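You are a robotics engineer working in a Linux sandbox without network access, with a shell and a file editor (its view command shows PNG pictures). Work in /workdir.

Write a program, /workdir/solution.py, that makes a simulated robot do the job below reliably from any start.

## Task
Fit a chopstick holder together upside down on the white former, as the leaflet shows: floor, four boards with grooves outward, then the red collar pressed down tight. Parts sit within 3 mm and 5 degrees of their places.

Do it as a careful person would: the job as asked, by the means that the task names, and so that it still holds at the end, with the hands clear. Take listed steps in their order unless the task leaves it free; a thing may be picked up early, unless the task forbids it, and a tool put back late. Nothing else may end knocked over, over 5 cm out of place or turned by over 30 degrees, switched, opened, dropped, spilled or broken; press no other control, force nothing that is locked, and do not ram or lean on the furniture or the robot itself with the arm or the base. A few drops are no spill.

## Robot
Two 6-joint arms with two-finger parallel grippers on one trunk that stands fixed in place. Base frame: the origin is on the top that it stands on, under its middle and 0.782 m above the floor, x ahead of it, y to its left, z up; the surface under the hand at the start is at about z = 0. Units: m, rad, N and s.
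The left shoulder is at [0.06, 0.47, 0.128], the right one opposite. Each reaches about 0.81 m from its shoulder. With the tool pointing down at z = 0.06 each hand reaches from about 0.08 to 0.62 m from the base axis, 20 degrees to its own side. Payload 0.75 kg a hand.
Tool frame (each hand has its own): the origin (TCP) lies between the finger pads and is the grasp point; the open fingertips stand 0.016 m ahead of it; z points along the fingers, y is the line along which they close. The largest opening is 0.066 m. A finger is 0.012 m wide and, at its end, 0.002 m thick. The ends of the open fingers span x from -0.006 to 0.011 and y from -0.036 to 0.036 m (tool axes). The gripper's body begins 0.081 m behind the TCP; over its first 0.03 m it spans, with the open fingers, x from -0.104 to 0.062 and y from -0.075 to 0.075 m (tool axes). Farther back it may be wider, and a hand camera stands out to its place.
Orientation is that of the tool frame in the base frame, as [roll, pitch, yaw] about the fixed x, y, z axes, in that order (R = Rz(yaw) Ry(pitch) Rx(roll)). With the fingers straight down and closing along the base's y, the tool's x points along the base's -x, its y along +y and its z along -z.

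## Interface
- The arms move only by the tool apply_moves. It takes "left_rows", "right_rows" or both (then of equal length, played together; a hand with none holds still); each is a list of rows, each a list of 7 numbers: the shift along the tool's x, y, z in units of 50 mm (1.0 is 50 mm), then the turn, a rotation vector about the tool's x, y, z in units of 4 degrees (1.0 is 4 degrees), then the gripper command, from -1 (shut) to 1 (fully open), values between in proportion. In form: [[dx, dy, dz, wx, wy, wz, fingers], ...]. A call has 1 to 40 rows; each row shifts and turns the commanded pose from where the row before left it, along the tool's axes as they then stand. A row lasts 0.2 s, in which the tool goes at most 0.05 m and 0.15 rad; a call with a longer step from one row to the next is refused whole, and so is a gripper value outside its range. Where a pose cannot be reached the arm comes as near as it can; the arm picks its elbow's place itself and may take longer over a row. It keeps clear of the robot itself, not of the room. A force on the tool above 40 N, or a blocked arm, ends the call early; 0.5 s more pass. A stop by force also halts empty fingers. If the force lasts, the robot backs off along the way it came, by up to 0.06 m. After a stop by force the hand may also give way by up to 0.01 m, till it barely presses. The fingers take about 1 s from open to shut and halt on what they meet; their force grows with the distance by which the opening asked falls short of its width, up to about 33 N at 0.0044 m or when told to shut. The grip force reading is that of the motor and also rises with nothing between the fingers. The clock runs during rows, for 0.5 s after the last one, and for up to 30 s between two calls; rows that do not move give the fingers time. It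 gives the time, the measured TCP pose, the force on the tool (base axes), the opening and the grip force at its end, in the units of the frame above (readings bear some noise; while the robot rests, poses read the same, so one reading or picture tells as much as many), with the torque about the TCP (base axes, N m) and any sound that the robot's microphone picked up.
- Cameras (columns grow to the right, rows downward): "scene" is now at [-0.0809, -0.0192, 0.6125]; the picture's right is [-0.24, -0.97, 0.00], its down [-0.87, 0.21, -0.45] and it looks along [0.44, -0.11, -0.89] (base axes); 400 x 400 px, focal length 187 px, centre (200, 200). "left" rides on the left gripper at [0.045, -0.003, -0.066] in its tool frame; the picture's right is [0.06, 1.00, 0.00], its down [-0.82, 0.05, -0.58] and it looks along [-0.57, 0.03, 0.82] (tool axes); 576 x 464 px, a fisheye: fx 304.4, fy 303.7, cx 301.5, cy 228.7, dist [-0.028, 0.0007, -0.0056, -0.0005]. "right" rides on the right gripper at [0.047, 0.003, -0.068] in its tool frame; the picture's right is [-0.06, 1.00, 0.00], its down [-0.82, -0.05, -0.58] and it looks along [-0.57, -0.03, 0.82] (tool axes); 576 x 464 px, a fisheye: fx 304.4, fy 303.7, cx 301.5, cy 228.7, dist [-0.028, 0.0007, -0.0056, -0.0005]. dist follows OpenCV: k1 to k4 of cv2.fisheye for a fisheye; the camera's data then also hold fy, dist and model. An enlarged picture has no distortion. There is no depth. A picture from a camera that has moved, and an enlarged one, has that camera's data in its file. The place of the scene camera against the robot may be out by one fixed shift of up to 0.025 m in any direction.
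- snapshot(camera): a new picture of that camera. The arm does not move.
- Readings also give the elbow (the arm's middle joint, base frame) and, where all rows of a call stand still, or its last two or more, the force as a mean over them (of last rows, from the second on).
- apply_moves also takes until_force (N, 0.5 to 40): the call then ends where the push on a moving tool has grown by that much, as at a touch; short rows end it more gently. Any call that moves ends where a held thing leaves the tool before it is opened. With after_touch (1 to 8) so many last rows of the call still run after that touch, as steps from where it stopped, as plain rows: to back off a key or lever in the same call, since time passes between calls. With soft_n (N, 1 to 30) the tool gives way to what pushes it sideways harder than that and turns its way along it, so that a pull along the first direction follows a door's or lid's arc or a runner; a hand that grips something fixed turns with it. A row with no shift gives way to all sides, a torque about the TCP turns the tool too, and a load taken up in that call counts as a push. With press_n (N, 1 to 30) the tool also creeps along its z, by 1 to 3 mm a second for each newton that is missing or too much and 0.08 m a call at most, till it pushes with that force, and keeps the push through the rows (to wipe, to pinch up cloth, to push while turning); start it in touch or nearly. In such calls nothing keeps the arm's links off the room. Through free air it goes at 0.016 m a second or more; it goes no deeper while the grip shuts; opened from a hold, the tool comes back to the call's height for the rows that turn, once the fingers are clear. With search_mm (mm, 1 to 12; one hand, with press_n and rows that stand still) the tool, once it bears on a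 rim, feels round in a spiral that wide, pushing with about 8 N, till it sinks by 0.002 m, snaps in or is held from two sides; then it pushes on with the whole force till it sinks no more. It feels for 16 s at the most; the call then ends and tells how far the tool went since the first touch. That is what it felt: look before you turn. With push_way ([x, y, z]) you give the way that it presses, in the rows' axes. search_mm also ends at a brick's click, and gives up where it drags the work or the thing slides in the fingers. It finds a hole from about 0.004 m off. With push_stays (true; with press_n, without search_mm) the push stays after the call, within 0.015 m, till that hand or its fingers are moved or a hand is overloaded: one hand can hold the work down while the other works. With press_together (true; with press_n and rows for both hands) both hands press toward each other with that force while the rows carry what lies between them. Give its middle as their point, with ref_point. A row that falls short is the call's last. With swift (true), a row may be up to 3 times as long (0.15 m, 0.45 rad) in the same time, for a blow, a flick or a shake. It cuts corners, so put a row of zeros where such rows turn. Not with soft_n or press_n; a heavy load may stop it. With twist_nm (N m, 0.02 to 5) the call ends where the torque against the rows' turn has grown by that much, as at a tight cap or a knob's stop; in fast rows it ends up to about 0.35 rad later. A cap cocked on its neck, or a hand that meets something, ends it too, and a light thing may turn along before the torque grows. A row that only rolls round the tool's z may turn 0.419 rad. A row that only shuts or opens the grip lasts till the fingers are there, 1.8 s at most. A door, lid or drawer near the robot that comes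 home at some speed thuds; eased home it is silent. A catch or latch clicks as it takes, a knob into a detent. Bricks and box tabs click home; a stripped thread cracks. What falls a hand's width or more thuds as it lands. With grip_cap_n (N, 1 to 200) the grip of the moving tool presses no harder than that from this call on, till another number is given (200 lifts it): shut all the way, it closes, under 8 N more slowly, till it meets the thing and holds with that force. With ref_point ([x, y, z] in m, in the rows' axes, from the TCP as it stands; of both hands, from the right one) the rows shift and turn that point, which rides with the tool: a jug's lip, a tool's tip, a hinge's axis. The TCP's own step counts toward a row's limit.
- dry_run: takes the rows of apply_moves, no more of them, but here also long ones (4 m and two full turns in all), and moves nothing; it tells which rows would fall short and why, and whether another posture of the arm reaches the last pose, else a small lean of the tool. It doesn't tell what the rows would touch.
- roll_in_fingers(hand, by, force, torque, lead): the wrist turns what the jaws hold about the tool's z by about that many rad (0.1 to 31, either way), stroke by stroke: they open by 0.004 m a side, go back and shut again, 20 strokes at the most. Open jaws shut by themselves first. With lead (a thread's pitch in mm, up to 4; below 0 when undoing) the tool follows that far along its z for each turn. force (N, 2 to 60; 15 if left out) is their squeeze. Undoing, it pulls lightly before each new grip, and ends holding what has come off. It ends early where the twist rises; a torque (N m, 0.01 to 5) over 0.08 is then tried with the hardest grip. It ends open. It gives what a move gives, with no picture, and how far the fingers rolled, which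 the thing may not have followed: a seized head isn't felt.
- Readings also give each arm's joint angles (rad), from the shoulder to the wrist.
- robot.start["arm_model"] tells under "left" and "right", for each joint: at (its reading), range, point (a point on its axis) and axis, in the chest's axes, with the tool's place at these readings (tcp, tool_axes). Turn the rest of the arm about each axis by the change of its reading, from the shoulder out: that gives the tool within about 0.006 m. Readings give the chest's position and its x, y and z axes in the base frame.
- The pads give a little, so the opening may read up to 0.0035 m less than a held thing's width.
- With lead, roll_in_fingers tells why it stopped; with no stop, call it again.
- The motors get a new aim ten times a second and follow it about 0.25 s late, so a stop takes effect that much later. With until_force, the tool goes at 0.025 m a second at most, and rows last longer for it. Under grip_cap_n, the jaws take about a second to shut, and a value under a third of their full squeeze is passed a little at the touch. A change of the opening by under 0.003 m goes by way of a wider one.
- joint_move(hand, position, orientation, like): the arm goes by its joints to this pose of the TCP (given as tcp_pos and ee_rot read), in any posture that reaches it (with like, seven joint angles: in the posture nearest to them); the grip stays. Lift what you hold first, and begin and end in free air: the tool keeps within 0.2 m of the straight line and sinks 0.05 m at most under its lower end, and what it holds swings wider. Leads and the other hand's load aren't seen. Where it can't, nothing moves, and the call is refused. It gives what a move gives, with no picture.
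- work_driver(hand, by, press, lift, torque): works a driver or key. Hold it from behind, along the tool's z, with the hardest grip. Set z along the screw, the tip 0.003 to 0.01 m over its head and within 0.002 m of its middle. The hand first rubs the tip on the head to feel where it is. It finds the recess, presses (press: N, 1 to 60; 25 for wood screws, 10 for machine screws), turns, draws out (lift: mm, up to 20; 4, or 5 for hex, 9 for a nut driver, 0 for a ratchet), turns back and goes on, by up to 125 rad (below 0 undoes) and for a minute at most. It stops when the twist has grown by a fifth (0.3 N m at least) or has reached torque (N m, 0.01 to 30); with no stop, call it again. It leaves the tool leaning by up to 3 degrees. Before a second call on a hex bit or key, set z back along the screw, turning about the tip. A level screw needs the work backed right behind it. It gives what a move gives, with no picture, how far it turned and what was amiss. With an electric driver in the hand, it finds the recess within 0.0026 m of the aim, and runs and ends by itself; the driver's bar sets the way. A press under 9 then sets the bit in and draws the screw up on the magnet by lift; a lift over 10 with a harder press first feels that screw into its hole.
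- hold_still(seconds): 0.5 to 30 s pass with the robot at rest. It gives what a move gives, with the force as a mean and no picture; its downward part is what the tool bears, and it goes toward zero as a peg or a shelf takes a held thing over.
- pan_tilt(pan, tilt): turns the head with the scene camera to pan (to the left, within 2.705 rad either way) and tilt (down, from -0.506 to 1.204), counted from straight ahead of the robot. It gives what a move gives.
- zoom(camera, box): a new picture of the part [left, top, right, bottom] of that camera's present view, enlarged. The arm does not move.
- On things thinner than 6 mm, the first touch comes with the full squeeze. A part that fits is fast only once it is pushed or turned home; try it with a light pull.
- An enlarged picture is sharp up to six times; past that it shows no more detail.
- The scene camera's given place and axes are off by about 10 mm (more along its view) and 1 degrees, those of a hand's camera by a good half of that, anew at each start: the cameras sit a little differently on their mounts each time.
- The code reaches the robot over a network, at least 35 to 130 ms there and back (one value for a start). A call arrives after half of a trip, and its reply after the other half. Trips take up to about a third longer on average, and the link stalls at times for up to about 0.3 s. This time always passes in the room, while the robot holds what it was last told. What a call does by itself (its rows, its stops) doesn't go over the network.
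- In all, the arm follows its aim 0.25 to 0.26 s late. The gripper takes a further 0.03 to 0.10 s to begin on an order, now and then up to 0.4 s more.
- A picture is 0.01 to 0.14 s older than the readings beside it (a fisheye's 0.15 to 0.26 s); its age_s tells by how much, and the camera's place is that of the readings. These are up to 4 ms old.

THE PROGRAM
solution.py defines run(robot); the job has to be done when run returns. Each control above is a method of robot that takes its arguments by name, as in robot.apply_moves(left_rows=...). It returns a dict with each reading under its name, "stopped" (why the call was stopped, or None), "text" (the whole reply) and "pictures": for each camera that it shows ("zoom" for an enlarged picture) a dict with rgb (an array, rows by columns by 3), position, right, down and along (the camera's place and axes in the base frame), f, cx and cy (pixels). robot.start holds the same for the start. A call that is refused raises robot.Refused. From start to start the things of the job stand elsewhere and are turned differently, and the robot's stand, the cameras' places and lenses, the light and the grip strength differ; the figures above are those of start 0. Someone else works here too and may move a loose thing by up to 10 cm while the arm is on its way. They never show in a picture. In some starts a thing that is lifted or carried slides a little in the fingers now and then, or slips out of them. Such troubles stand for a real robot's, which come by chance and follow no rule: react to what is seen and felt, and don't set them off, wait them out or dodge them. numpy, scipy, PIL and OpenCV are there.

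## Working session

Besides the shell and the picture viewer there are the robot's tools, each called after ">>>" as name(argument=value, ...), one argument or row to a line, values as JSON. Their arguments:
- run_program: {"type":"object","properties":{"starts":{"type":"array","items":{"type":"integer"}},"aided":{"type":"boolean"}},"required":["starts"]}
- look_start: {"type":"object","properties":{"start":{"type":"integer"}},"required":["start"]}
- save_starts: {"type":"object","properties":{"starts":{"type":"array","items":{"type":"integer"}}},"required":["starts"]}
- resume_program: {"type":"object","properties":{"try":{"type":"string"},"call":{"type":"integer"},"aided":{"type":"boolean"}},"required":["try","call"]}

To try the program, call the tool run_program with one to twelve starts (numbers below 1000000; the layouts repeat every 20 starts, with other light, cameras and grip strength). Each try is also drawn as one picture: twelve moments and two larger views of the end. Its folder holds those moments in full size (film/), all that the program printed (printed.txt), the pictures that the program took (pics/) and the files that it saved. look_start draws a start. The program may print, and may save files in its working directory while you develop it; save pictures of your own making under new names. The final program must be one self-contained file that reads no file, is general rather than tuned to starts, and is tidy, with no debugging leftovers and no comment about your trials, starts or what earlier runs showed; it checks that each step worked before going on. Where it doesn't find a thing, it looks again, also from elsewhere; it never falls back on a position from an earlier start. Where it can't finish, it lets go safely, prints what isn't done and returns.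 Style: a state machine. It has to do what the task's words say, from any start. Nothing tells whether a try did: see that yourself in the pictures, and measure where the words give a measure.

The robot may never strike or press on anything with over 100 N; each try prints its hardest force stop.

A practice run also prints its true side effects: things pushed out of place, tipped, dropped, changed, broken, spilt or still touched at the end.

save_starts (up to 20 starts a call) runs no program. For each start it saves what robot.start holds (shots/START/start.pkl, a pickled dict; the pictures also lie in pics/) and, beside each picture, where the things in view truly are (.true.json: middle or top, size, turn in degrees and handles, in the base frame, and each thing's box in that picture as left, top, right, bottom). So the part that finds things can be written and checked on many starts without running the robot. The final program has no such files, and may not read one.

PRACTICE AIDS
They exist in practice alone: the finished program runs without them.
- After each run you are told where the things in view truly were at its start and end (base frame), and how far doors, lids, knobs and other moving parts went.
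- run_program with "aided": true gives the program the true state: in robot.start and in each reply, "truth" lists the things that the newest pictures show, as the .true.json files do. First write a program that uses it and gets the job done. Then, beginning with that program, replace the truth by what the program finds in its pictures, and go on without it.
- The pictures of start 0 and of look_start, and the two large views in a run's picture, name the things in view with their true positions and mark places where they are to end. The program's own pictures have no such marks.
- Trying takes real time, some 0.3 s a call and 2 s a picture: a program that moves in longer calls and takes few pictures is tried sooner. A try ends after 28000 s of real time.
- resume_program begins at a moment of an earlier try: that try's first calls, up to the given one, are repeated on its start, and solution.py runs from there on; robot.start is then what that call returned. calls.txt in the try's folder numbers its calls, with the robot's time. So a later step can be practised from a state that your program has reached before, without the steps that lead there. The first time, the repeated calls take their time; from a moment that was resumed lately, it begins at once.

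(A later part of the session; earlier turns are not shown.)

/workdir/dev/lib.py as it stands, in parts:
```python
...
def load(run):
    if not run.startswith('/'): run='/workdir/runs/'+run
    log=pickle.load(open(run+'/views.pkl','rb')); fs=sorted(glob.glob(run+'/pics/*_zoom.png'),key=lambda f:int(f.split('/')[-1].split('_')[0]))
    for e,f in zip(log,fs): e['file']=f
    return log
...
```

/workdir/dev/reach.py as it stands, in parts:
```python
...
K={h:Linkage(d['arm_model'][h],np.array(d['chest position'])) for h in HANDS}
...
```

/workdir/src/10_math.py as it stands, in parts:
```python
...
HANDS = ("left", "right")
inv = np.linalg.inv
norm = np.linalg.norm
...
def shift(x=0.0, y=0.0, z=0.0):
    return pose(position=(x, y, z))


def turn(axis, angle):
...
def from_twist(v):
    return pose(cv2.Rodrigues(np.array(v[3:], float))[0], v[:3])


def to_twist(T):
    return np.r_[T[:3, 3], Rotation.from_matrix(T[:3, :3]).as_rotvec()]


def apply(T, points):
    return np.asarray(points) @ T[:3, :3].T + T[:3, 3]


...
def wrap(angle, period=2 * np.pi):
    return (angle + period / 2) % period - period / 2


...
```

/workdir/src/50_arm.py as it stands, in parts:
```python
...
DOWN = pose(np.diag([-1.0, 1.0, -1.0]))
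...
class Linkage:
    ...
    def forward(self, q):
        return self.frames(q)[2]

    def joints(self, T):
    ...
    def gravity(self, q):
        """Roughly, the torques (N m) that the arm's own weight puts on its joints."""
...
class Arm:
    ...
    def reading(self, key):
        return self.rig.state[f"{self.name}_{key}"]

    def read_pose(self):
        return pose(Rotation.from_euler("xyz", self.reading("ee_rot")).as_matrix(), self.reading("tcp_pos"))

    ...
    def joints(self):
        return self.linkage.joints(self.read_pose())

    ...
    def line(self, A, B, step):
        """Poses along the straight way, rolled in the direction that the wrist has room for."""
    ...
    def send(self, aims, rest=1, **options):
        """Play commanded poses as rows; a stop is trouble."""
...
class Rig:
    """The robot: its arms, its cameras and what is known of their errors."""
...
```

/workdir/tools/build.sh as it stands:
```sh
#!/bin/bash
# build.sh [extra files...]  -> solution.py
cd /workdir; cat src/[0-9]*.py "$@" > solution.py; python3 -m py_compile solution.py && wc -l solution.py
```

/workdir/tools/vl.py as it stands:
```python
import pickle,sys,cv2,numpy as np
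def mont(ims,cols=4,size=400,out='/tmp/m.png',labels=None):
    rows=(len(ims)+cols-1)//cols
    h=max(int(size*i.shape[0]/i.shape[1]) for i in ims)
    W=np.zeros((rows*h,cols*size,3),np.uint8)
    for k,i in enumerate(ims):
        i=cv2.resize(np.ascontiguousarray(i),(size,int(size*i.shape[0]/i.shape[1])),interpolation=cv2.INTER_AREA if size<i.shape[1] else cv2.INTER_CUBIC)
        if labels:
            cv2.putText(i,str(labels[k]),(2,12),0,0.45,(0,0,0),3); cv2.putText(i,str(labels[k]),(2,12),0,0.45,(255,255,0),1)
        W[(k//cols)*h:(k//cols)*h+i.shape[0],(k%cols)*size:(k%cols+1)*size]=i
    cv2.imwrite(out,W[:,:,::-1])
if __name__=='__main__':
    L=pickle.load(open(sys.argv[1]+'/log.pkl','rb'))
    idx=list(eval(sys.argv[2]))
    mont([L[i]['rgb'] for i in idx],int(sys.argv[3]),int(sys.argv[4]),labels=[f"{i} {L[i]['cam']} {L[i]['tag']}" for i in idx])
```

```bash
cd /workdir && grep LOOSE runs/013_start2/out.txt; grep 'pic 53' runs/013_start2/out.txt; cat dev/lib.py dev/show.py; python3 - <<'E'
import pickle, numpy as np
np.set_printoptions(suppress=True,precision=2,linewidth=200)
M=pickle.load(open('/workdir/runs/013_start2/moves.pkl','rb'))
for m in M:
    if 129<=m['call']<=137:
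        print(m['call'],m['hand'],m['tag'],'q0',m['q0'],'a1',m['a1'],'q1',m['q1'])
        print(m['aims'][::3])
E
python3 dev/show.py runs/013_start2 "[53]" 1 500
```

```text
   LOOSE [('NARROW', '[386.4 -344.9 7.8 | -0.3 0.1 178.4]', False), ('COLLAR', '[235.3 -401.5 10.9 | 0.0 0.0 82.5]', False), ('FLOOR', '[265.2 -2.3 24.9 | 1.0 -0.6 5.8]', False), ('NARROW', '[236.1 87.8 9.2 | -0.2 -0.2 -6.7]', False), ('WIDE', '[396.2 96.2 8.5 | -0.2 -0.5 -7.1]', False), ('WIDE', '[342.7 -111.7 9.5 | -4.8 6.4 89.9]', False)]
>> pick left narrow board call 130 pic 53 t 213.0
    . pic 53 right NARROW sup 0.75 d [-5.8 1.0 -2.3 | 0.1 0.4 11.9]
import sys,glob,pickle,time,json
sys.path[:0]=['/workdir/tools']
from vl import mont
for _f in sorted(glob.glob('/workdir/src/[0-9]*.py')): exec(compile(open(_f).read(),_f,'exec'))
np.set_printoptions(suppress=True,linewidth=200,precision=2)
def sh(T):
    v=to_twist(T); return ' '.join('%7.2f'%a for a in np.r_[v[:3]*1e3,np.degrees(v[3:])])
def camT(p):
    R=np.c_[p['right'],p['down'],p['along']]; u,_,v=np.linalg.svd(R); return pose(u@v,p['position'])
def toolT(st,h): return pose(Rotation.from_euler('xyz',st[h+'_ee_rot']).as_matrix(),st[h+'_tcp_pos'])
def draw(view,shape,Tc,others=(),im=None,s=2,col=(0,255,0),most=200):
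    if im is None: im=cv2.resize(view.rgb,None,fx=s,fy=s,interpolation=cv2.INTER_CUBIC)
    u=view.pixels(apply(Tc,shape.points[view.visible(shape,Tc,others,most)]))
    for q in u: cv2.circle(im,tuple(int(x) for x in np.round(((q+.5)*s-.5)*8)),8*s,col,-1,cv2.LINE_AA,3)
    return im
def fit_geometry(build,g,views,Ts,fixed=(),reaches=(8,6,5,4,3,3,2),extra=None):
    """build(**g mm) -> (edges, lines, pieces)"""
    names=[k for k in g if k not in fixed]; g=dict(g)
    for r in reaches:
        S=Shape(*build(**g)); E=np.array(list(build(**g)[0])+list(build(**g)[1]),float)
        s=norm(S.points-E[S.owner,0],axis=1)/norm(E[S.owner,1]-E[S.owner,0],axis=1)
        dP=[]
        for k in names:
            b=build(**{**g,k:g[k]+1e-3}); d=(np.array(list(b[0])+list(b[1]),float)-E)/1e-3
            dP.append(d[S.owner,0]*(1-s[:,None])+d[S.owner,1]*s[:,None])
        dP=np.array(dP); A=[];y=[];w=[]
        for i,(v,T) in enumerate(zip(views,Ts)):
            idx=v.visible(S,T,(),500); u,n,_=v.normals(T,S.points[idx],S.ways[idx]); o,c=v.edge_offsets(u,n,S.dark[idx],r)
            J=v.jacobian(T,S.points[idx],n); a=np.zeros((len(idx),len(names)+6*len(views)))
            a[:,:len(names)]=np.einsum('kij,ij->ik',dP[:,idx],J[:,:3]); a[:,len(names)+6*i:len(names)+6*i+6]=J*[1e-3,1e-3,1e-3,.02,.02,.02]
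            A.append(a);y.append(o);w.append(np.clip(c/.025-.4,0,1))
        A=np.vstack(A);y=np.concatenate(y);w=np.concatenate(w); x=np.zeros(A.shape[1])
        for _ in range(10):
            W=w/(1+((y-A@x)/(r/3))**2); x=np.linalg.solve(A.T@(A*W[:,None])+np.eye(len(x))*.3,A.T@(W*y))
        for k,d in zip(names,x): g[k]+=d
        Ts=[T@from_twist(x[len(names)+6*i:len(names)+6*i+6]*[1e-3,1e-3,1e-3,.02,.02,.02]) for i,T in enumerate(Ts)]
    print({k:round(float(v),2) for k,v in g.items()},'med',np.median(abs(y-A@x)[w>.5]).round(2))
    return g,Ts
from PIL import Image
def load(run):
    if not run.startswith('/'): run='/workdir/runs/'+run
    log=pickle.load(open(run+'/views.pkl','rb')); fs=sorted(glob.glob(run+'/pics/*_zoom.png'),key=lambda f:int(f.split('/')[-1].split('_')[0]))
    for e,f in zip(log,fs): e['file']=f
    return log
def view_of(e):
    rgb=np.array(Image.open(e['file']).convert('RGB')) if 'png' not in e else cv2.imdecode(e['png'],1)
    return View(dict(rgb=rgb,f=e['f'],cx=e['cx'],cy=e['cy']),e['pose'],e['cam'],e['joints'])
"""show.py RUN idx-expr cols size : pictures with fitted (green) and expected (red) edges"""
import sys; sys.path.insert(0,'/workdir/dev')
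from lib import *
log=load(sys.argv[1]); idx=list(eval(sys.argv[2])); ims=[]; labs=[]
for i in idx:
    e=log[i]; v=view_of(e); im=cv2.resize(v.rgb,None,fx=2,fy=2,interpolation=cv2.INTER_CUBIC); lab=f"{i%len(log)} {e['cam']} {e['tag']}"
    bestf={}
    for f in e['fits']:
        if f['shape']!='fingers' and f['support']>=bestf.get(f['shape'],f)['support']: bestf[f['shape']]=f
    for f in bestf.values():
        v.pose=f['pose']; v.masked=np.unpackbits(f['mask'])[:v.masked.size].reshape(v.masked.shape)
        oth=[(globals()[n],T) for n,T in f['others'] if n!='fingers']
        if len(sys.argv)<=5: draw(v,globals()[f['shape']],f['in_camera'],oth,im,col=(0,255,255) if f['shape']=='FORMER' else (0,255,0),most=120)
        lab+=' %.2f'%f['support']
    ims.append(im); labs.append(lab)
mont(ims,int(sys.argv[3]),int(sys.argv[4]),labels=labs)
129 right review q0 [ 0.78  0.27  1.48  0.07  1.39 -0.78] a1 [ 0.96  0.65  0.91 -0.14  1.86 -0.63] q1 [ 0.96  0.66  0.89 -0.13  1.87 -0.63]
[[ 0.78  0.25  1.47  0.07  1.4  -0.79]
 [ 0.96  0.65  0.91 -0.14  1.86 -0.63]]
131 right pick q0 [ 0.96  0.66  0.89 -0.13  1.87 -0.63] a1 [ 1.58  1.16  0.32 -1.02  1.74 -1.58] q1 [ 1.59  1.23  0.24 -1.03  1.76 -1.62]
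[[ 0.96  0.65  0.9  -0.14  1.87 -0.63]
 [ 1.08  0.67  0.87 -0.24  1.81 -0.74]
 [ 1.2   0.7   0.83 -0.36  1.77 -0.86]
 [ 1.3   0.75  0.77 -0.49  1.75 -0.98]
 [ 1.39  0.83  0.68 -0.63  1.74 -1.12]
 [ 1.48  0.93  0.56 -0.78  1.76 -1.29]
 [ 1.54  1.07  0.36 -0.93  1.78 -1.51]
 [ 1.58  1.16  0.32 -1.02  1.74 -1.58]]
133 right recover q0 [ 1.59  1.23  0.24 -1.03  1.76 -1.62] a1 [-0.14 -0.18  1.6   0.07  1.72 -0.13] q1 [ 1.58  1.25  0.08 -1.06  1.82 -1.74]
[[ 1.58  1.24  0.08 -1.06  1.83 -1.75]
 [ 1.56  0.85  0.71 -0.92  1.68 -1.26]
 [ 1.52  0.63  1.03 -0.83  1.59 -0.94]
 [ 1.47  0.43  1.26 -0.74  1.51 -0.68]
 [ 1.41  0.26  1.44 -0.65  1.45 -0.48]
 [ 1.32  0.1   1.57 -0.56  1.42 -0.31]
 [ 1.2  -0.05  1.68 -0.45  1.4  -0.19]
 [ 1.04 -0.18  1.75 -0.34  1.41 -0.12]
 [ 0.82 -0.28  1.78 -0.21  1.44 -0.1 ]
 [ 0.56 -0.33  1.77 -0.09  1.49 -0.13]
 [ 0.27 -0.3   1.73  0.01  1.57 -0.16]
 [ 0.01 -0.24  1.66  0.06  1.65 -0.15]
 [-0.14 -0.18  1.6   0.07  1.72 -0.13]]
135 right recover q0 [ 1.58  1.25  0.08 -1.06  1.82 -1.74] a1 [-0.14 -0.18  1.6   0.08  1.72 -0.13] q1 [ 1.75  0.67  0.92 -1.16  1.47 -1.2 ]
[[ 1.58  1.22  0.08 -1.07  1.83 -1.75]
 [ 1.55  0.84  0.74 -0.92  1.67 -1.24]
 [ 1.52  0.61  1.05 -0.83  1.58 -0.93]
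 [ 1.47  0.42  1.27 -0.74  1.51 -0.68]
 [ 1.4   0.25  1.45 -0.65  1.45 -0.47]
 [ 1.31  0.09  1.58 -0.56  1.41 -0.31]
 [ 1.2  -0.06  1.68 -0.45  1.4  -0.2 ]
 [ 1.03 -0.19  1.75 -0.34  1.41 -0.13]
 [ 0.82 -0.28  1.78 -0.21  1.43 -0.1 ]
 [ 0.55 -0.33  1.77 -0.09  1.49 -0.13]
 [ 0.27 -0.31  1.73  0.01  1.57 -0.16]
 [ 0.   -0.25  1.66  0.07  1.65 -0.15]
 [-0.14 -0.18  1.6   0.08  1.72 -0.13]]
137 right recover q0 [ 1.75  0.67  0.92 -1.16  1.47 -1.2 ] a1 [-0.15 -0.18  1.6   0.07  1.72 -0.13] q1 [ 1.86  0.39  0.99 -1.28  1.32 -0.87]
[[ 1.75  0.65  0.93 -1.15  1.47 -1.2 ]
 [ 1.72  0.46  1.16 -1.05  1.42 -0.92]
 [ 1.68  0.3   1.34 -0.95  1.38 -0.69]
 [ 1.63  0.14  1.48 -0.84  1.35 -0.5 ]
 [ 1.56 -0.01  1.6  -0.73  1.33 -0.34]
 [ 1.46 -0.14  1.69 -0.6   1.32 -0.22]
 [ 1.32 -0.27  1.75 -0.46  1.34 -0.15]
 [ 1.12 -0.36  1.79 -0.3   1.36 -0.12]
 [ 0.86 -0.42  1.8  -0.15  1.41 -0.15]
 [ 0.56 -0.43  1.78 -0.01  1.48 -0.2 ]
 [ 0.27 -0.38  1.74  0.08  1.57 -0.23]
 [ 0.03 -0.29  1.68  0.1   1.65 -0.2 ]
 [-0.15 -0.18  1.6   0.07  1.72 -0.13]]Traceback (most recent call last):
  File "/workdir/dev/show.py", line 4, in <module>
    log=load(sys.argv[1]); idx=list(eval(sys.argv[2])); ims=[]; labs=[]
  File "/workdir/dev/lib.py", line 42, in load
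    log=pickle.load(open(run+'/views.pkl','rb')); fs=sorted(glob.glob(run+'/pics/*_zoom.png'),key=lambda f:int(f.split('/')[-1].split('_')[0]))
                    ~~~~^^^^^^^^^^^^^^^^^^^^^^^
FileNotFoundError: [Errno 2] No such file or directory: '/workdir/runs/runs/013_start2/views.pkl'
```

View /tmp/m.png

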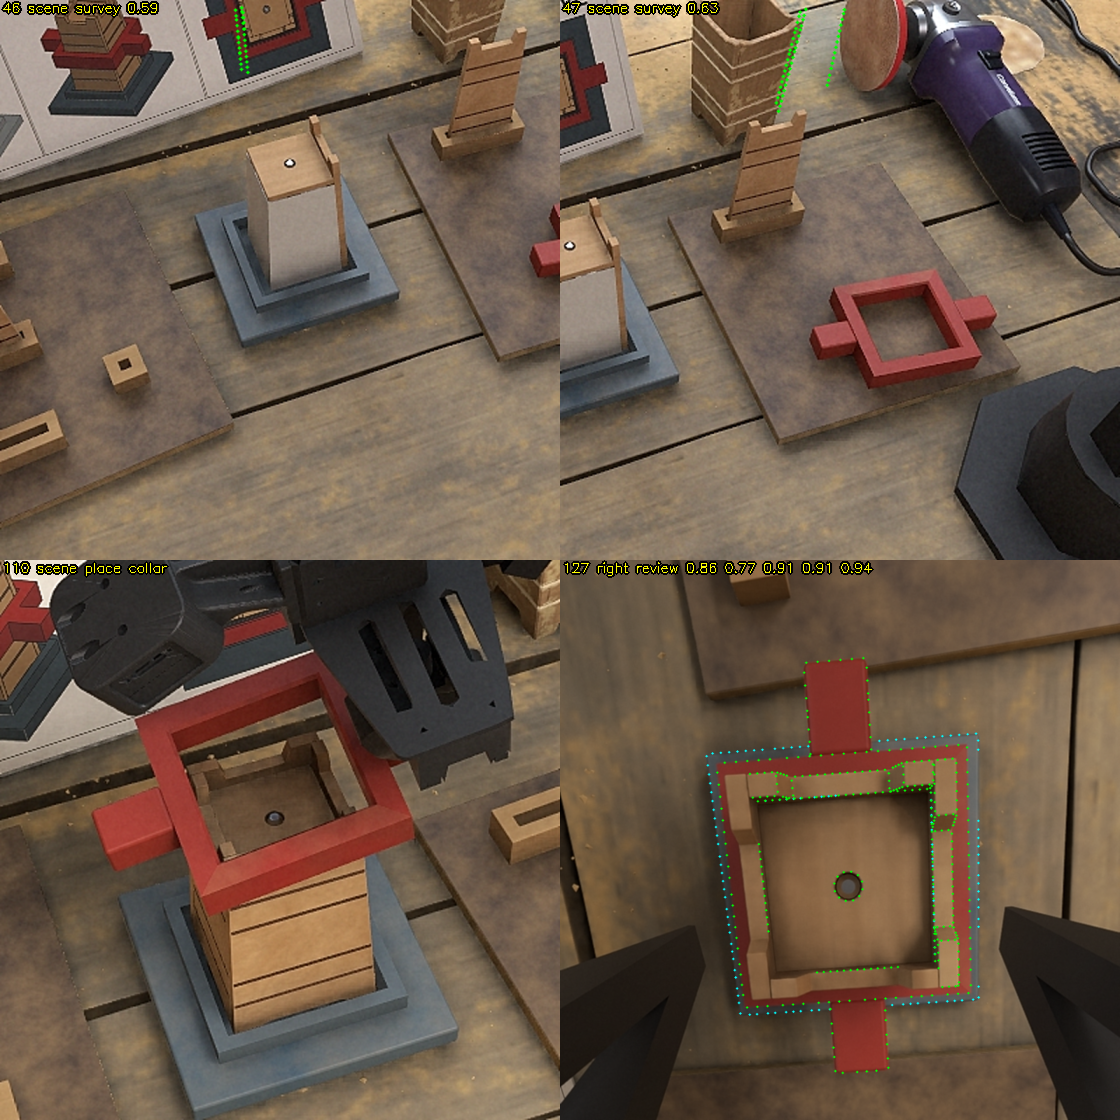

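```bash
cd /workdir && sed -i 's#if not run.startswith(./.): run=./workdir/runs/.+run#run=run if run.startswith("/") else "/workdir/runs/"+run.replace("runs/","")#' dev/lib.py && awk '/>> survey/,/LOOSE/' runs/013_start2/out.txt | grep -E 'NARROW|WIDE' | cut -c1-100 | head -70; python3 dev/show.py 013_start2 "[12,53]" 2 560
```

```text
    . pic 12 scene NARROW sup 0.88 d [1.7 0.8 -0.2 | -0.1 -0.1 -9.3]
    . pic 12 scene NARROW sup 0.76 d [-0.3 1.3 -0.0 | 0.1 0.1 -9.3]
    . pic 12 scene NARROW sup 0.60 d [3.5 1.2 -0.9 | 1.1 0.3 -3.7]
    . pic 12 scene NARROW sup 0.64 d [0.4 -0.1 0.0 | -0.0 -0.1 1.3]
    . pic 12 scene NARROW sup 0.60 d [-5.6 0.1 0.4 | -0.5 0.8 -8.2]
    . pic 12 scene NARROW sup 0.47 d [-2.4 2.0 -0.0 | 0.3 0.1 4.5]
    . pic 17 scene NARROW sup 0.00 d [-0.0 0.0 0.0 | 0.0 0.0 0.0]
    . pic 18 scene NARROW sup 0.00 d [0.0 0.0 0.0 | 0.0 0.0 -0.0]
    . pic 19 scene NARROW sup 0.00 d [0.0 -0.0 0.0 | 0.0 -0.0 -0.0]
    . pic 13 scene NARROW sup 0.43 d [-0.6 -1.5 0.3 | -0.0 0.1 -2.0]
    . pic 13 scene NARROW sup 0.62 d [-6.6 -0.4 0.2 | 0.0 0.3 -7.8]
    . pic 13 scene NARROW sup 0.63 d [-0.0 -1.9 0.1 | -0.0 0.0 0.3]
    . pic 13 scene NARROW sup 0.83 d [3.0 0.2 -0.6 | -0.1 0.1 -1.3]
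    . pic 13 scene NARROW sup 0.53 d [1.2 -0.5 0.0 | -0.0 -0.1 6.8]
    . pic 13 scene NARROW sup 0.63 d [-2.8 -0.3 0.3 | -0.1 0.1 -4.5]
    . pic 20 scene NARROW sup 0.91 d [-0.6 0.5 -0.6 | 0.1 0.0 -0.2]
    . pic 20 scene WIDE sup 0.68 d [-1.2 0.1 -1.5 | -1.3 -0.1 1.0]
    . pic 21 scene NARROW sup 0.37 d [-0.1 0.7 3.1 | 1.5 2.0 0.0]
    . pic 22 scene NARROW sup 0.59 d [-2.9 -2.2 2.0 | 0.1 3.6 -1.6]
    . pic 14 scene NARROW sup 0.60 d [1.7 1.5 0.0 | 0.5 -0.5 -3.2]
    . pic 14 scene NARROW sup 0.42 d [-3.4 -0.3 0.1 | -0.0 0.1 -7.9]
    . pic 14 scene NARROW sup 0.59 d [-0.2 -0.0 0.0 | 0.1 0.2 0.4]
    . pic 14 scene NARROW sup 0.60 d [1.5 1.4 0.0 | 0.3 -0.3 -3.0]
    . pic 14 scene NARROW sup 0.40 d [1.2 -0.3 0.1 | -0.2 -0.4 9.6]
    . pic 12 scene WIDE sup 0.89 d [2.0 -0.3 0.5 | -0.0 0.1 5.6]
    . pic 12 scene WIDE sup 0.66 d [-0.8 -0.2 -0.0 | 0.0 -0.1 -0.6]
    . pic 12 scene WIDE sup 0.86 d [0.1 0.3 0.6 | 0.3 0.2 5.2]
    . pic 12 scene WIDE sup 0.72 d [1.9 -2.6 -0.2 | 0.0 -0.1 5.4]
    . pic 12 scene WIDE sup 0.60 d [-0.5 -0.2 0.0 | 0.0 -0.0 -2.0]
    . pic 12 scene WIDE sup 0.55 d [1.5 0.3 0.3 | 0.6 -0.2 5.8]
    . pic 23 scene WIDE sup 0.00 d [-0.0 0.0 0.0 | 0.0 0.0 -0.0]
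    . pic 24 scene WIDE sup 0.00 d [0.0 -0.0 0.0 | 0.0 0.0 -0.0]
    . pic 25 scene WIDE sup 0.00 d [0.0 0.0 -0.0 | 0.0 0.0 -0.0]
    . pic 26 scene WIDE sup 0.00 d [-0.0 0.0 -0.0 | -0.0 0.0 -0.0]
    . pic 13 scene WIDE sup 0.54 d [0.5 -0.3 0.0 | 0.0 0.1 9.5]
    . pic 13 scene WIDE sup 0.45 d [-3.7 -0.4 0.1 | -0.0 0.3 -7.3]
    . pic 13 scene WIDE sup 0.47 d [0.3 -0.1 0.0 | 0.0 0.1 3.7]
    . pic 13 scene WIDE sup 0.60 d [-0.3 -0.3 0.0 | -0.1 0.1 -0.1]
    . pic 13 scene WIDE sup 0.44 d [-1.8 -0.3 0.1 | 0.0 0.2 -1.6]
    . pic 14 scene WIDE sup 0.43 d [-1.2 -0.0 0.1 | 0.0 0.0 1.4]
    . pic 14 scene WIDE sup 0.55 d [0.5 -0.2 0.0 | 0.1 0.2 -0.2]
    . pic 14 scene WIDE sup 0.56 d [1.7 -0.1 0.3 | 0.5 -0.5 -0.6]
    . pic 14 scene WIDE sup 0.60 d [3.0 2.1 -0.0 | 0.3 -0.5 4.8]
    . pic 14 scene WIDE sup 0.35 d [1.0 1.0 0.3 | -0.3 -0.0 1.8]
    . pic 30 right NARROW sup 0.60 d [-3.0 0.9 0.0 | 0.0 1.3 0.0]
    . pic 30 right NARROW sup 0.31 d [-2.7 -1.2 -0.2 | 0.1 1.2 0.0]
    . pic 30 right NARROW sup 0.40 d [-4.2 4.8 0.5 | -0.3 1.9 -0.1]
    . pic 30 right NARROW sup 0.77 d [-4.8 -2.7 0.2 | 0.1 0.2 8.3]
    . pic 30 right NARROW sup 0.40 d [-0.3 -0.1 0.0 | 0.0 0.1 -0.9]
    . pic 30 right NARROW sup 0.48 d [1.4 2.0 -0.2 | 0.8 -1.1 1.5]
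    . pic 30 right NARROW sup 0.81 d [-0.0 -0.1 0.0 | 0.1 0.0 0.0]
    . pic 30 right WIDE sup 0.74 d [-0.1 -1.1 -1.0 | -0.4 0.1 0.1]
    . pic 30 right WIDE sup 0.61 d [-3.1 0.9 0.0 | 0.0 1.4 0.3]
    . pic 30 right WIDE sup 0.30 d [-2.8 -3.3 -0.1 | 0.2 1.2 0.1]
    . pic 30 right WIDE sup 0.65 d [-1.0 2.7 -0.2 | 0.0 1.0 0.5]
    . pic 30 right WIDE sup 0.43 d [-4.9 0.9 -0.4 | 0.2 2.1 -0.1]
    . pic 30 right WIDE sup 0.42 d [0.6 0.4 -0.1 | 0.1 -0.4 1.1]
    . pic 30 right WIDE sup 0.63 d [-0.0 0.6 -0.1 | 0.3 0.0 0.0]
    . pic 31 right WIDE sup 0.69 d [-1.7 -0.9 0.1 | -0.1 0.9 0.6]
    . pic 31 right WIDE sup 0.57 d [7.5 0.5 -0.0 | 0.0 -0.3 -4.8]
    . pic 31 right WIDE sup 0.56 d [-0.4 0.2 -0.0 | -0.1 -0.6 1.4]
    . pic 31 right WIDE sup 0.44 d [1.9 -2.2 0.5 | -0.2 0.2 5.6]
    . pic 31 right WIDE sup 0.53 d [-2.5 0.6 -0.3 | 0.3 0.6 -2.0]
    . pic 31 right WIDE sup 0.52 d [-1.2 0.9 -0.3 | -0.1 0.2 1.4]
    . pic 31 right WIDE sup 0.71 d [-0.1 -0.0 0.2 | 0.7 0.0 -0.0]
    . pic 32 right WIDE sup 0.75 d [12.3 -1.1 -0.3 | -0.0 -0.4 7.8]
    . pic 32 right WIDE sup 0.44 d [-4.3 2.5 -0.3 | -0.3 0.3 0.1]
    . pic 32 right WIDE sup 0.43 d [-3.9 -9.8 0.8 | -0.1 0.5 -12.7]
    . pic 32 right WIDE sup 0.74 d [-4.5 3.5 0.2 | -0.1 6.8 0.3]
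    . pic 32 right WIDE sup 0.47 d [1.2 -2.6 0.0 | -0.0 0.3 4.4]
```

View /tmp/m.png

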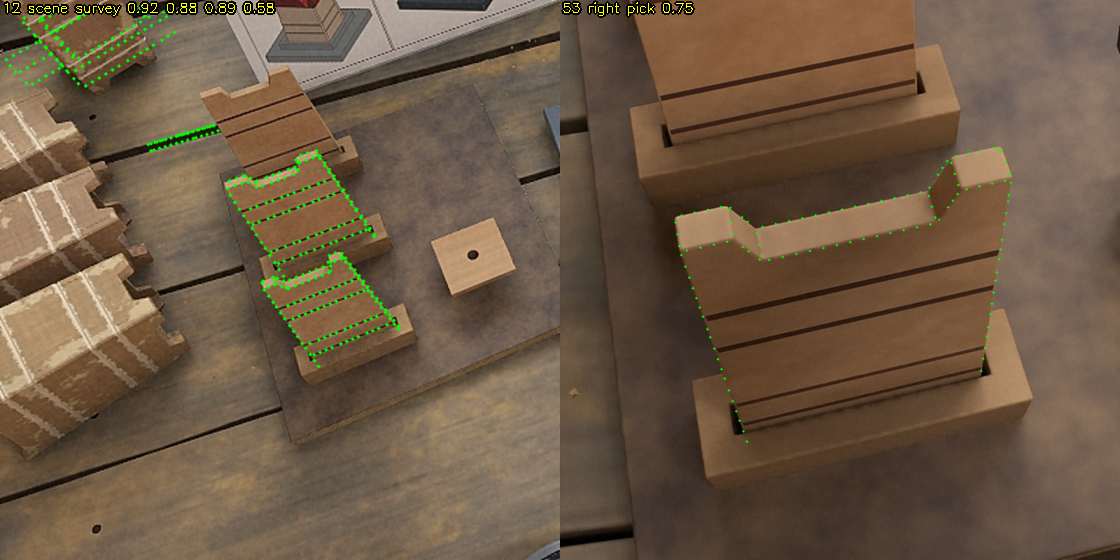

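```bash
cd /workdir && ls runs; cat > /tmp/off.py <<'E'
import sys; sys.path.insert(0,'/workdir/dev')
from lib import *
from reach import K
from scipy.optimize import least_squares
for run in sys.argv[1:]:
  M=pickle.load(open(f'/workdir/runs/{run}/moves.pkl','rb'))
  for hand in HANDS:
    L=K[hand]
    ms=[m for m in M if m['hand']==hand and len(m['aims'])>=3 and m['tag'] not in('recover','finish','press_collar') and abs(m['force'][2])<6]
    if len(ms)<4: continue
    A=[L.forward(m['a1']) for m in ms]; Q=np.array([m['q1'] for m in ms]); D=np.array([wrap(m['aims'][-1]-m['aims'][-3]) for m in ms]); D2=np.array([wrap(m['aims'][-1]-m['aims'][-2]) for m in ms])
    ok=(abs(D)>0.03)&(D*D2>0)
    def res(x,use=1):
        c=shift(.325,.135*(1 if hand=='left' else -1),.242)
        O=c@from_twist(x[:6]*use)@inv(c); lag=np.array([wrap(L.joints(O@a)-q) for a,q in zip(A,Q)])
        return ((lag-np.where(D>0,x[6:12],x[12:18]))*ok)
    for use in (0,1):
        r=least_squares(lambda x:np.r_[res(x,use).ravel(),x[:6]*.05],np.zeros(18),loss='soft_l1',f_scale=.002)
        print(run,hand,len(ms),'O',r.x[:6]*1e3,'up',r.x[6:12]*1e3,'dn',r.x[12:]*1e3,'rms',np.sqrt((res(r.x,use)**2).sum(0)/ok.sum(0))*1e3)
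E
python3 /tmp/off.py 013_start2 011_start1 012_start7
```

```text
002_start0
003_start7
004_start0
005_start0
005_start1
006_start1
007_start0
008_start0
008_start12
008_start19
008_start7
009_start0
010_start0
011_start1
011_start2
012_start19
012_start2
012_start7
013_start2
{'shoulder': array([0.06, 0.47, 0.13]), 'upper': np.float64(0.3059287989058892), 'fore': np.float64(0.3000032833153664), 'hand': np.float64(0.19972566184644375)} {'shoulder': array([ 0.06, -0.47,  0.13]), 'upper': np.float64(0.30590184700325035), 'fore': np.float64(0.30001274972907405), 'hand': np.float64(0.19972546157162838)}
013_start2 left 6 O [0. 0. 0. 0. 0. 0.] up [0. 0. 0. 0. 0. 0.] dn [0.   0.   0.   0.   0.   2.88] rms [  nan   nan   nan   nan   nan 19.01]
013_start2 left 6 O [-4.99  1.54  4.41  0.99  0.03  1.25] up [0. 0. 0. 0. 0. 0.] dn [  0.     0.     0.     0.     0.   -20.55] rms [nan nan nan nan nan  0.]
013_start2 right 34 O [0. 0. 0. 0. 0. 0.] up [0.   1.37 6.66 6.38 8.37 3.12] dn [ -3.54 -16.89 -10.88   0.    -0.1   -4.46] rms [ 2.6   1.12 20.54  5.04  8.77 10.16]
013_start2 right 34 O [ -2.45   0.68  10.91  24.65 -17.71  -0.99] up [ -0.04 -16.66   1.2    5.56   3.04   9.07] dn [  1.05 -38.35 -14.72  -0.    -3.32  -0.9 ] rms [2.84 1.1  5.74 0.98 4.8  2.02]
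011_start1 left 27 O [0. 0. 0. 0. 0. 0.] up [-17.77   5.16  10.08  -2.6    4.44   2.78] dn [ -6.88 -11.11   0.    -6.25 -10.04  -1.79] rms [3.72 4.96 3.58 5.28 3.24 6.26]
011_start1 left 27 O [  3.12  -0.48   9.47  -6.7  -31.59  -0.9 ] up [-18.76   1.65   0.75  30.3   14.51  -1.72] dn [  3.48 -13.6    0.    25.93  -1.95  -3.65] rms [4.11 3.58 1.55 3.8  2.59 4.23]
011_start1 right 87 O [0. 0. 0. 0. 0. 0.] up [ 1.89  7.67 11.02 -0.25  2.51 -0.87] dn [  0.59 -14.05  -7.54  -4.23  -5.87  -3.13] rms [7.23 5.84 7.68 2.18 5.93 6.04]
011_start1 right 87 O [-0.93  0.65  5.06  8.91 -9.14 -0.48] up [ 5.33  0.19  4.39 -0.26  2.76  3.75] dn [  1.25 -22.63 -12.53  -7.3   -4.6   -0.84] rms [4.37 5.33 6.76 2.15 5.75 4.5 ]
012_start7 left 6 O [0. 0. 0. 0. 0. 0.] up [6.69 0.   0.   0.   0.   6.75] dn [  0.    -2.62   0.     0.     0.   -13.42] rms [ 0.  0. nan nan nan  0.]
012_start7 left 6 O [-0. -0.  0.  0.  0.  0.] up [ 6.67 -0.    0.    0.    0.    6.73] dn [  0.    -2.63   0.     0.     0.   -13.46] rms [ 0.  0. nan nan nan  0.]
012_start7 right 16 O [0. 0. 0. 0. 0. 0.] up [ 0.   -6.06 -1.12  0.    2.13  0.  ] dn [ 0.75  0.   -6.91  0.    0.66 -0.6 ] rms [3.37 0.   8.29  nan 1.72 2.01]
012_start7 right 16 O [ 37.09   3.9  -19.24  -5.83   0.6    8.21] up [   0.    119.64 -114.75   -0.     31.46   -0.  ] dn [  39.85    0.   -129.3     0.     32.87   25.69] rms [2.84 0.   0.28  nan 1.02 1.46]/tmp/off.py:19: RuntimeWarning: invalid value encountered in divide
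  print(run,hand,len(ms),'O',r.x[:6]*1e3,'up',r.x[6:12]*1e3,'dn',r.x[12:]*1e3,'rms',np.sqrt((res(r.x,use)**2).sum(0)/ok.sum(0))*1e3)
```

```bash
cd /workdir && sed -i 's/^print(.*K.*$//' dev/reach.py; cat dev/reach.py | head -12; python3 - <<'E'
import pickle
for s in (0,1,2,7,12):
    d=pickle.load(open(f'/workdir/shots/{s}/start.pkl','rb')); print(s,d['right_tcp_pos'],d['right_ee_rot'],d['left_tcp_pos'],d['left_ee_rot'],d['arm_model']['right']['tcp'],d['arm_model']['right']['at'])
print(d['arm_model']['right']['range'])
E
cat > dev/exp_sync.py <<'E'


def run(robot):
    import pickle, sys
    sys.stdout=open('out.txt','w',buffering=1)
    np.set_printoptions(suppress=True, linewidth=200, precision=2)
    rig=Rig(robot); arm=rig.arms['right']; rng=np.random.default_rng(0); M=[]
    def extra(): print([l for l in rig.state['text'].split('\n') if not l.startswith(('left_','right_','chest','head'))], rig.state['stopped'])
    def wander(tag,n=22):
        for i in range(n):
            while True:
                T=shift(rng.uniform(.2,.42),rng.uniform(-.45,-.1),rng.uniform(.2,.28))@turn('z',rng.uniform(-1.5,1.5))@turn('y',rng.uniform(-.4,.3))@turn('x',rng.uniform(-.3,.3))@DOWN
                if arm.linkage.joints(T)[2]>.7: break
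            aims=arm.line(arm.aim,T,.03)[:]
            arm.send(aims,rest=2)
            M.append(dict(hand='right',tag=tag,aims=np.array([arm.linkage.joints(A) for A in aims]),a1=arm.linkage.joints(arm.aim),q1=arm.joints,force=[0,0,0]))
    def sync(T):
        rig.state=robot.joint_move(hand='right',position=T[:3,3].tolist(),orientation=Rotation.from_matrix(T[:3,:3]).as_euler('xyz').tolist(),like=arm.reading('joint angles'))
        arm.aim=T; extra(); print('after sync',to_twist(inv(T)@arm.read_pose())*1e3)
    wander('start')
    sync(arm.read_pose()); wander('sync')
    arm.send(arm.line(arm.aim,shift(.3,-.2,.3)@DOWN,.03))
    goal=shift(.3,-.2,.3)@DOWN
    for k in range(12):
        goal=shift(z=.02)@goal
        try: arm.send([goal])
        except Trouble as e: print(e)
        w=apply(goal,(0,0,-arm.linkage.hand))-arm.linkage.shoulder
        print(k,'aim dist',norm(w),'q',arm.reading('joint angles')); extra()
        if 'out of reach' in rig.state['text']: break
    T=arm.read_pose(); print('short',to_twist(inv(goal)@T)*1e3)
    arm.aim=T; wander('short')
    sync(arm.read_pose()); wander('sync2',10)
    pickle.dump(M,open('moves.pkl','wb'))
E
bash tools/build.sh dev/exp_sync.py
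```

```text
from lib import *
d=pickle.load(open('/workdir/shots/0/start.pkl','rb'))
K={h:Linkage(d['arm_model'][h],np.array(d['chest position'])) for h in HANDS}

def layouts():
    out=[]
    for s in range(20):
        th={}
        for c in ['scene','left','right']:
            for t in json.load(open(f'/workdir/shots/{s}/pics/000_{c}.true.json'))['things']: th[(t['name'],tuple(t['centre']))]=t
        out.append(list(th.values()))
    return out
0 [0.3259, -0.1343, 0.2421] [-3.129, -0.01, -3.138] [0.3239, 0.1398, 0.2422] [3.129, -0.01, 3.136] [0.326, -0.1341, 0.1142] [0.90076, 0.25831, 0.0, 1.18211, 0.00087, 1.71758, 0.8964]
1 [0.3204, -0.1458, 0.2424] [-3.129, -0.01, -3.136] [0.3119, 0.1658, 0.2785] [3.13, -0.009, 3.136] [0.3206, -0.1457, 0.1144] [0.89361, 0.21171, 0.0, 1.24774, 0.0007, 1.69908, 0.8875]
2 [0.3202, -0.1474, 0.2426] [-3.131, -0.012, -3.136] [0.3049, 0.1785, 0.2732] [3.13, -0.01, 3.138] [0.3201, -0.1471, 0.1145] [0.89117, 0.20543, 0.0, 1.25629, 0.00349, 1.69576, 0.88541]
7 [0.3956, -0.4692, 0.2036] [3.139, -0.014, 3.14] [0.2846, 0.307, 0.36] [3.133, -0.011, 3.14] [0.3956, -0.4693, 0.0756] [0.00087, -0.06597, 0.0, 1.73014, 0.00209, 1.49156, 0.00175]
12 [0.2892, -0.0104, 0.2418] [-3.131, -0.007, -3.138] [0.3478, 0.2312, 0.2429] [3.133, -0.012, 3.138] [0.2893, -0.0101, 0.1138] [1.10776, 0.75608, 0.0, 0.34383, 0.00175, 2.05513, 1.10462]
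[[-3.05433, 3.05433], [-1.81514, 1.22173], [0.0, 0.0], [0.03491, 3.10669], [-3.05433, 3.05433], [-1.8326, 2.19911], [-3.05433, 3.05433]]
1591 solution.py
```

>>> run_program(
  starts=[2],
  aided=true,
)

```text
start 2: the program ran to its end; ended at 281 s after 84 calls; force stops 0; side effects: none; picture: runs/014_start2/film.png
truly, at the start (base frame, m): narrow side board middle [0.23, 0.092, 0.068], turned -84.0 degrees; narrow side board middle [0.385, -0.34, 0.068], turned -92.0 degrees; wide side board middle [0.389, 0.108, 0.068], turned -84.0 degrees; wide side board middle [0.31, 0.1, 0.068], turned -84.0 degrees; floor piece middle [0.265, 0.0, 0.028], turned -84.0 degrees; clamping collar middle [0.238, -0.398, 0.018], turned 82.0 degrees; gluing former middle [0.325, -0.15, 0.06], turned -90.0 degrees; rough wooden holder middle [0.285, 0.27, 0.032], turned -160.0 degrees; rough wooden holder middle [0.37, 0.29, 0.032], turned -162.0 degrees; parts board middle [0.31, 0.055, 0.014], turned -84.0 degrees; rough wooden holder middle [0.455, 0.315, 0.032], turned -157.0 degrees; holder leaflet middle [0.601, -0.072, 0.133], turned -83.0 degrees; parts board middle [0.3, -0.372, 0.014], turned -92.0 degrees; rough wooden holder middle [0.58, 0.25, 0.059], turned -62.0 degrees; rough wooden holder middle [0.35, 0.44, 0.032], turned -110.0 degrees; rough wooden holder middle [0.525, -0.381, 0.059], turned -82.0 degrees
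truly, at the end (base frame, m): narrow side board middle [0.23, 0.092, 0.068], turned -84.0 degrees; narrow side board middle [0.385, -0.34, 0.068], turned -92.0 degrees; wide side board middle [0.389, 0.108, 0.068], turned -84.0 degrees; wide side board middle [0.31, 0.1, 0.068], turned -84.0 degrees; floor piece middle [0.265, 0.0, 0.028], turned -84.0 degrees; clamping collar middle [0.238, -0.398, 0.018], turned 82.0 degrees; gluing former middle [0.325, -0.15, 0.06], turned -90.0 degrees; rough wooden holder middle [0.285, 0.27, 0.032], turned -160.0 degrees; rough wooden holder middle [0.37, 0.29, 0.032], turned -162.0 degrees; parts board middle [0.31, 0.055, 0.014], turned -84.0 degrees; rough wooden holder middle [0.455, 0.315, 0.032], turned -157.0 degrees; parts board middle [0.3, -0.372, 0.014], turned -92.0 degrees; rough wooden holder middle [0.58, 0.25, 0.059], turned -62.0 degrees; rough wooden holder middle [0.35, 0.44, 0.032], turned -110.0 degrees; rough wooden holder middle [0.525, -0.381, 0.059], turned -82.0 degrees; holder leaflet middle [0.601, -0.072, 0.133], turned -83.0 degrees
truly, parts that move: grinder switch slides from 0 (shut) to 12 (open) mm: -0 at the start, -0 to -0 on the way, -0 at the end; sanding pad turns from 0 (shut) to 360 (open) degrees: -0 at the start, -0 to -0 on the way, -0 at the end
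```

```bash
cd /workdir && cut -c1-220 runs/014_start2/out.txt; cat > /tmp/off2.py <<'E'
import sys; sys.path.insert(0,'/workdir/dev')
from lib import *
from reach import K
from scipy.optimize import least_squares
M=pickle.load(open('/workdir/runs/014_start2/moves.pkl','rb')); L=K['right']
ms=[m for m in M if len(m['aims'])>=3]; tags=['start','sync','short','sync2']; ti=[tags.index(m['tag']) for m in ms]
A=[L.forward(m['a1']) for m in ms]; Q=np.array([m['q1'] for m in ms]); D=np.array([wrap(m['aims'][-1]-m['aims'][-3]) for m in ms]); D2=np.array([wrap(m['aims'][-1]-m['aims'][-2]) for m in ms])
G=np.array([L.gravity(q) for q in Q])
ok=(abs(D)>0.03)&(D*D2>0); c=shift(.32,-.147,.242)
def res(x):
    O=[c@from_twist(x[18+6*i:24+6*i])@inv(c) for i in range(4)]
    lag=np.array([wrap(L.joints(O[t]@a)-q) for a,q,t in zip(A,Q,ti)])
    return (lag-np.sign(D)*x[:6]-x[6:12]-x[12:18]*G)*ok
for wb,wg in ((3,30),(.2,30),(3,.1)):
    r=least_squares(lambda x:np.r_[res(x).ravel(),x[18:]*.02,x[6:12]*wb,x[12:18]*wg],np.zeros(42),loss='soft_l1',f_scale=.003); x=r.x*1e3
    print('fric',x[:6],'bias',x[6:12],'grav',x[12:18],'rms',np.sqrt((res(r.x)**2).sum(0)/ok.sum(0))*1e3); print(x[18:].reshape(4,6))
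E
python3 /tmp/off2.py
```

```text
['t: 82.1'] None
after sync [-0.38  0.14  1.37  2.    2.99  0.24]
0 aim dist 0.5328962266762501 q [0.841, 0.061, 0.0, 1.201, 0.005, 1.892, 0.838]
['t: 158.2', "right joints allow a turn about the tool's z of: [2.094, -3.84]"] None
1 aim dist 0.5477694454084261 q [0.841, 0.089, 0.0, 1.094, 0.005, 1.972, 0.838]
['t: 159.3', "right joints allow a turn about the tool's z of: [2.094, -3.84]"] None
2 aim dist 0.5629603380703867 q [0.841, 0.127, 0.0, 0.97, 0.005, 2.058, 0.838]
['t: 160.2', "right joints allow a turn about the tool's z of: [2.094, -3.84]"] None
3 aim dist 0.5784438772755689 q [0.84, 0.18, 0.0, 0.822, 0.005, 2.154, 0.84]
['t: 161.2', "right joints allow a turn about the tool's z of: [2.094, -3.84]"] None
4 aim dist 0.5941971861889475 q [0.84, 0.195, 0.0, 0.764, 0.005, 2.187, 0.84]
['t: 162.0', 'right hand out of reach, approached as far as the arm can: row 1 (row 1: joint 5 at its end (1 is at the shoulder); short by 0.012 m and 0.0 rad)', "right joints allow a turn about the tool's z of: [2.094, 
short [-0.6  -0.2  17.3   1.61  7.   -3.6 ]
['t: 247.6'] None
after sync [-0.28  0.09  0.24  2.    2.    0.1 ]
fric [1.   7.38 6.29 3.59 3.58 4.29] bias [ 0.   -5.18 -4.81 -0.87 -1.93  0.07] grav [ 0.   -0.36 -0.04  0.   -0.    0.  ] rms [2.92 4.23 4.08 1.99 3.68 2.85]
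[[-1.06 -0.04  4.14 11.51 -7.52  2.54]
 [ 0.82  0.25 -2.33 -3.17  4.56 -1.15]
 [ 0.69  0.66  4.72  7.33 -8.93 -4.56]
 [ 0.25  0.31 -1.96 -2.46  4.4  -0.59]]
fric [1.18 7.5  6.42 3.84 3.78 4.23] bias [ 0.07 -7.85 -6.95 -3.52 -1.61  0.57] grav [-0.   -0.07 -0.    0.   -0.    0.  ] rms [2.88 4.45 4.03 1.82 3.64 2.89]
[[ -0.66  -0.34   4.96  10.85 -10.84   1.91]
 [  1.26  -0.17  -1.67  -4.22   1.38  -1.8 ]
 [  1.06   0.29   5.4    6.42 -11.81  -5.18]
 [  0.73   0.01  -1.05  -2.64   0.92  -1.23]]
fric [1.47 9.65 6.59 3.94 3.14 4.25] bias [ 0.    0.52 -0.   -0.9  -0.26 -0.06] grav [ 0.   -2.35 -2.14  0.61 -6.75 15.53] rms [2.97 3.5  4.02 1.85 3.59 2.95]
[[ -1.15  -0.12   5.42  12.78  -9.45   2.72]
 [  0.7    0.08  -0.91  -1.81   2.24  -1.03]
 [  0.51   0.5    5.94   8.45 -10.23  -4.55]
 [  0.07   0.16  -0.3   -0.35   2.44  -0.35]]
```

```bash
cd /workdir; cat > /tmp/col.py <<'E'
import sys; sys.path.insert(0,'/workdir/dev')
from lib import *
R={}
for s in range(20):
    for c in ['scene','left','right']:
        im=np.array(Image.open(f'/workdir/shots/{s}/pics/000_{c}.png').convert('RGB')).astype(float)
        d=pickle.load(open(f'/workdir/shots/{s}/start.pkl','rb')); im=np.array(d['pictures'][c]['rgb']).astype(float)
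        for t in json.load(open(f'/workdir/shots/{s}/pics/000_{c}.true.json'))['things']:
            if 'side board' in t['name'] or 'former' in t['name']:
                l,tp,r,b=t['box']
                if r-l<12 or b-tp<12: continue
                x,y=int((l+r)/2),int((tp+b)/2); col=np.median(im[y-2:y+3,x-2:x+3].reshape(-1,3),0)
                if col.max()>60: R.setdefault((t['name'][-6:],c),[]).append(col[0]/col[2])
for k,v in R.items(): print(k,np.sort(v).round(2)[::max(1,len(v)//20)])
E
python3 /tmp/col.py
```

```text
numpy/_core/fromnumeric.py:3860: RuntimeWarning: Mean of empty slice.
  return _methods._mean(a, axis=axis, dtype=dtype,
numpy/_core/_methods.py:136: RuntimeWarning: invalid value encountered in divide
  ret = um.true_divide(
Traceback (most recent call last):
  File "/tmp/col.py", line 10, in <module>
    l,tp,r,b=t['box']
             ~^^^^^^^
KeyError: 'box'
```

```bash
cd /workdir && sed -i "s/l,tp,r,b=t\['box'\]/l,tp,r,b=t.get('box',(0,0,0,0))/" /tmp/col.py && python3 /tmp/col.py 2>/dev/null
```

```text
(' board', 'scene') [1.96 2.02 2.13 2.15 2.17 2.19 2.2  2.25 2.26 2.29 2.31 2.32 2.34 2.34 2.36 2.4  2.43 2.45 2.53 2.66]
('former', 'scene') [1.17 1.21 1.22 1.24 1.29 1.29 1.31 1.31 1.31 1.32 1.33 1.34 1.35 1.36 1.42 1.56]
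(' board', 'left') [0.49 1.01 1.14 1.42 1.5  1.53 1.61 1.68 1.81 1.88 1.97 1.99 2.05 2.09 2.12 2.16 2.18 2.23 2.27 2.33 2.36 2.44 2.53 2.56 2.75]
('former', 'left') [1.   1.01 1.2  1.3  1.31 1.44 1.45 1.46 1.51 1.51 1.53 1.56 1.61 1.63 1.7  1.85]
(' board', 'right') [1.56 1.74 1.8  1.84 1.88 1.96 1.99 2.03 2.05 2.08 2.11 2.13 2.17 2.19 2.27 2.3  2.32 2.34 2.45 2.56 2.59]
('former', 'right') [1.   1.   1.   1.   1.   1.05 1.06 1.06 1.08 1.11 1.12 1.13 1.13 1.15 1.2  1.47]
```

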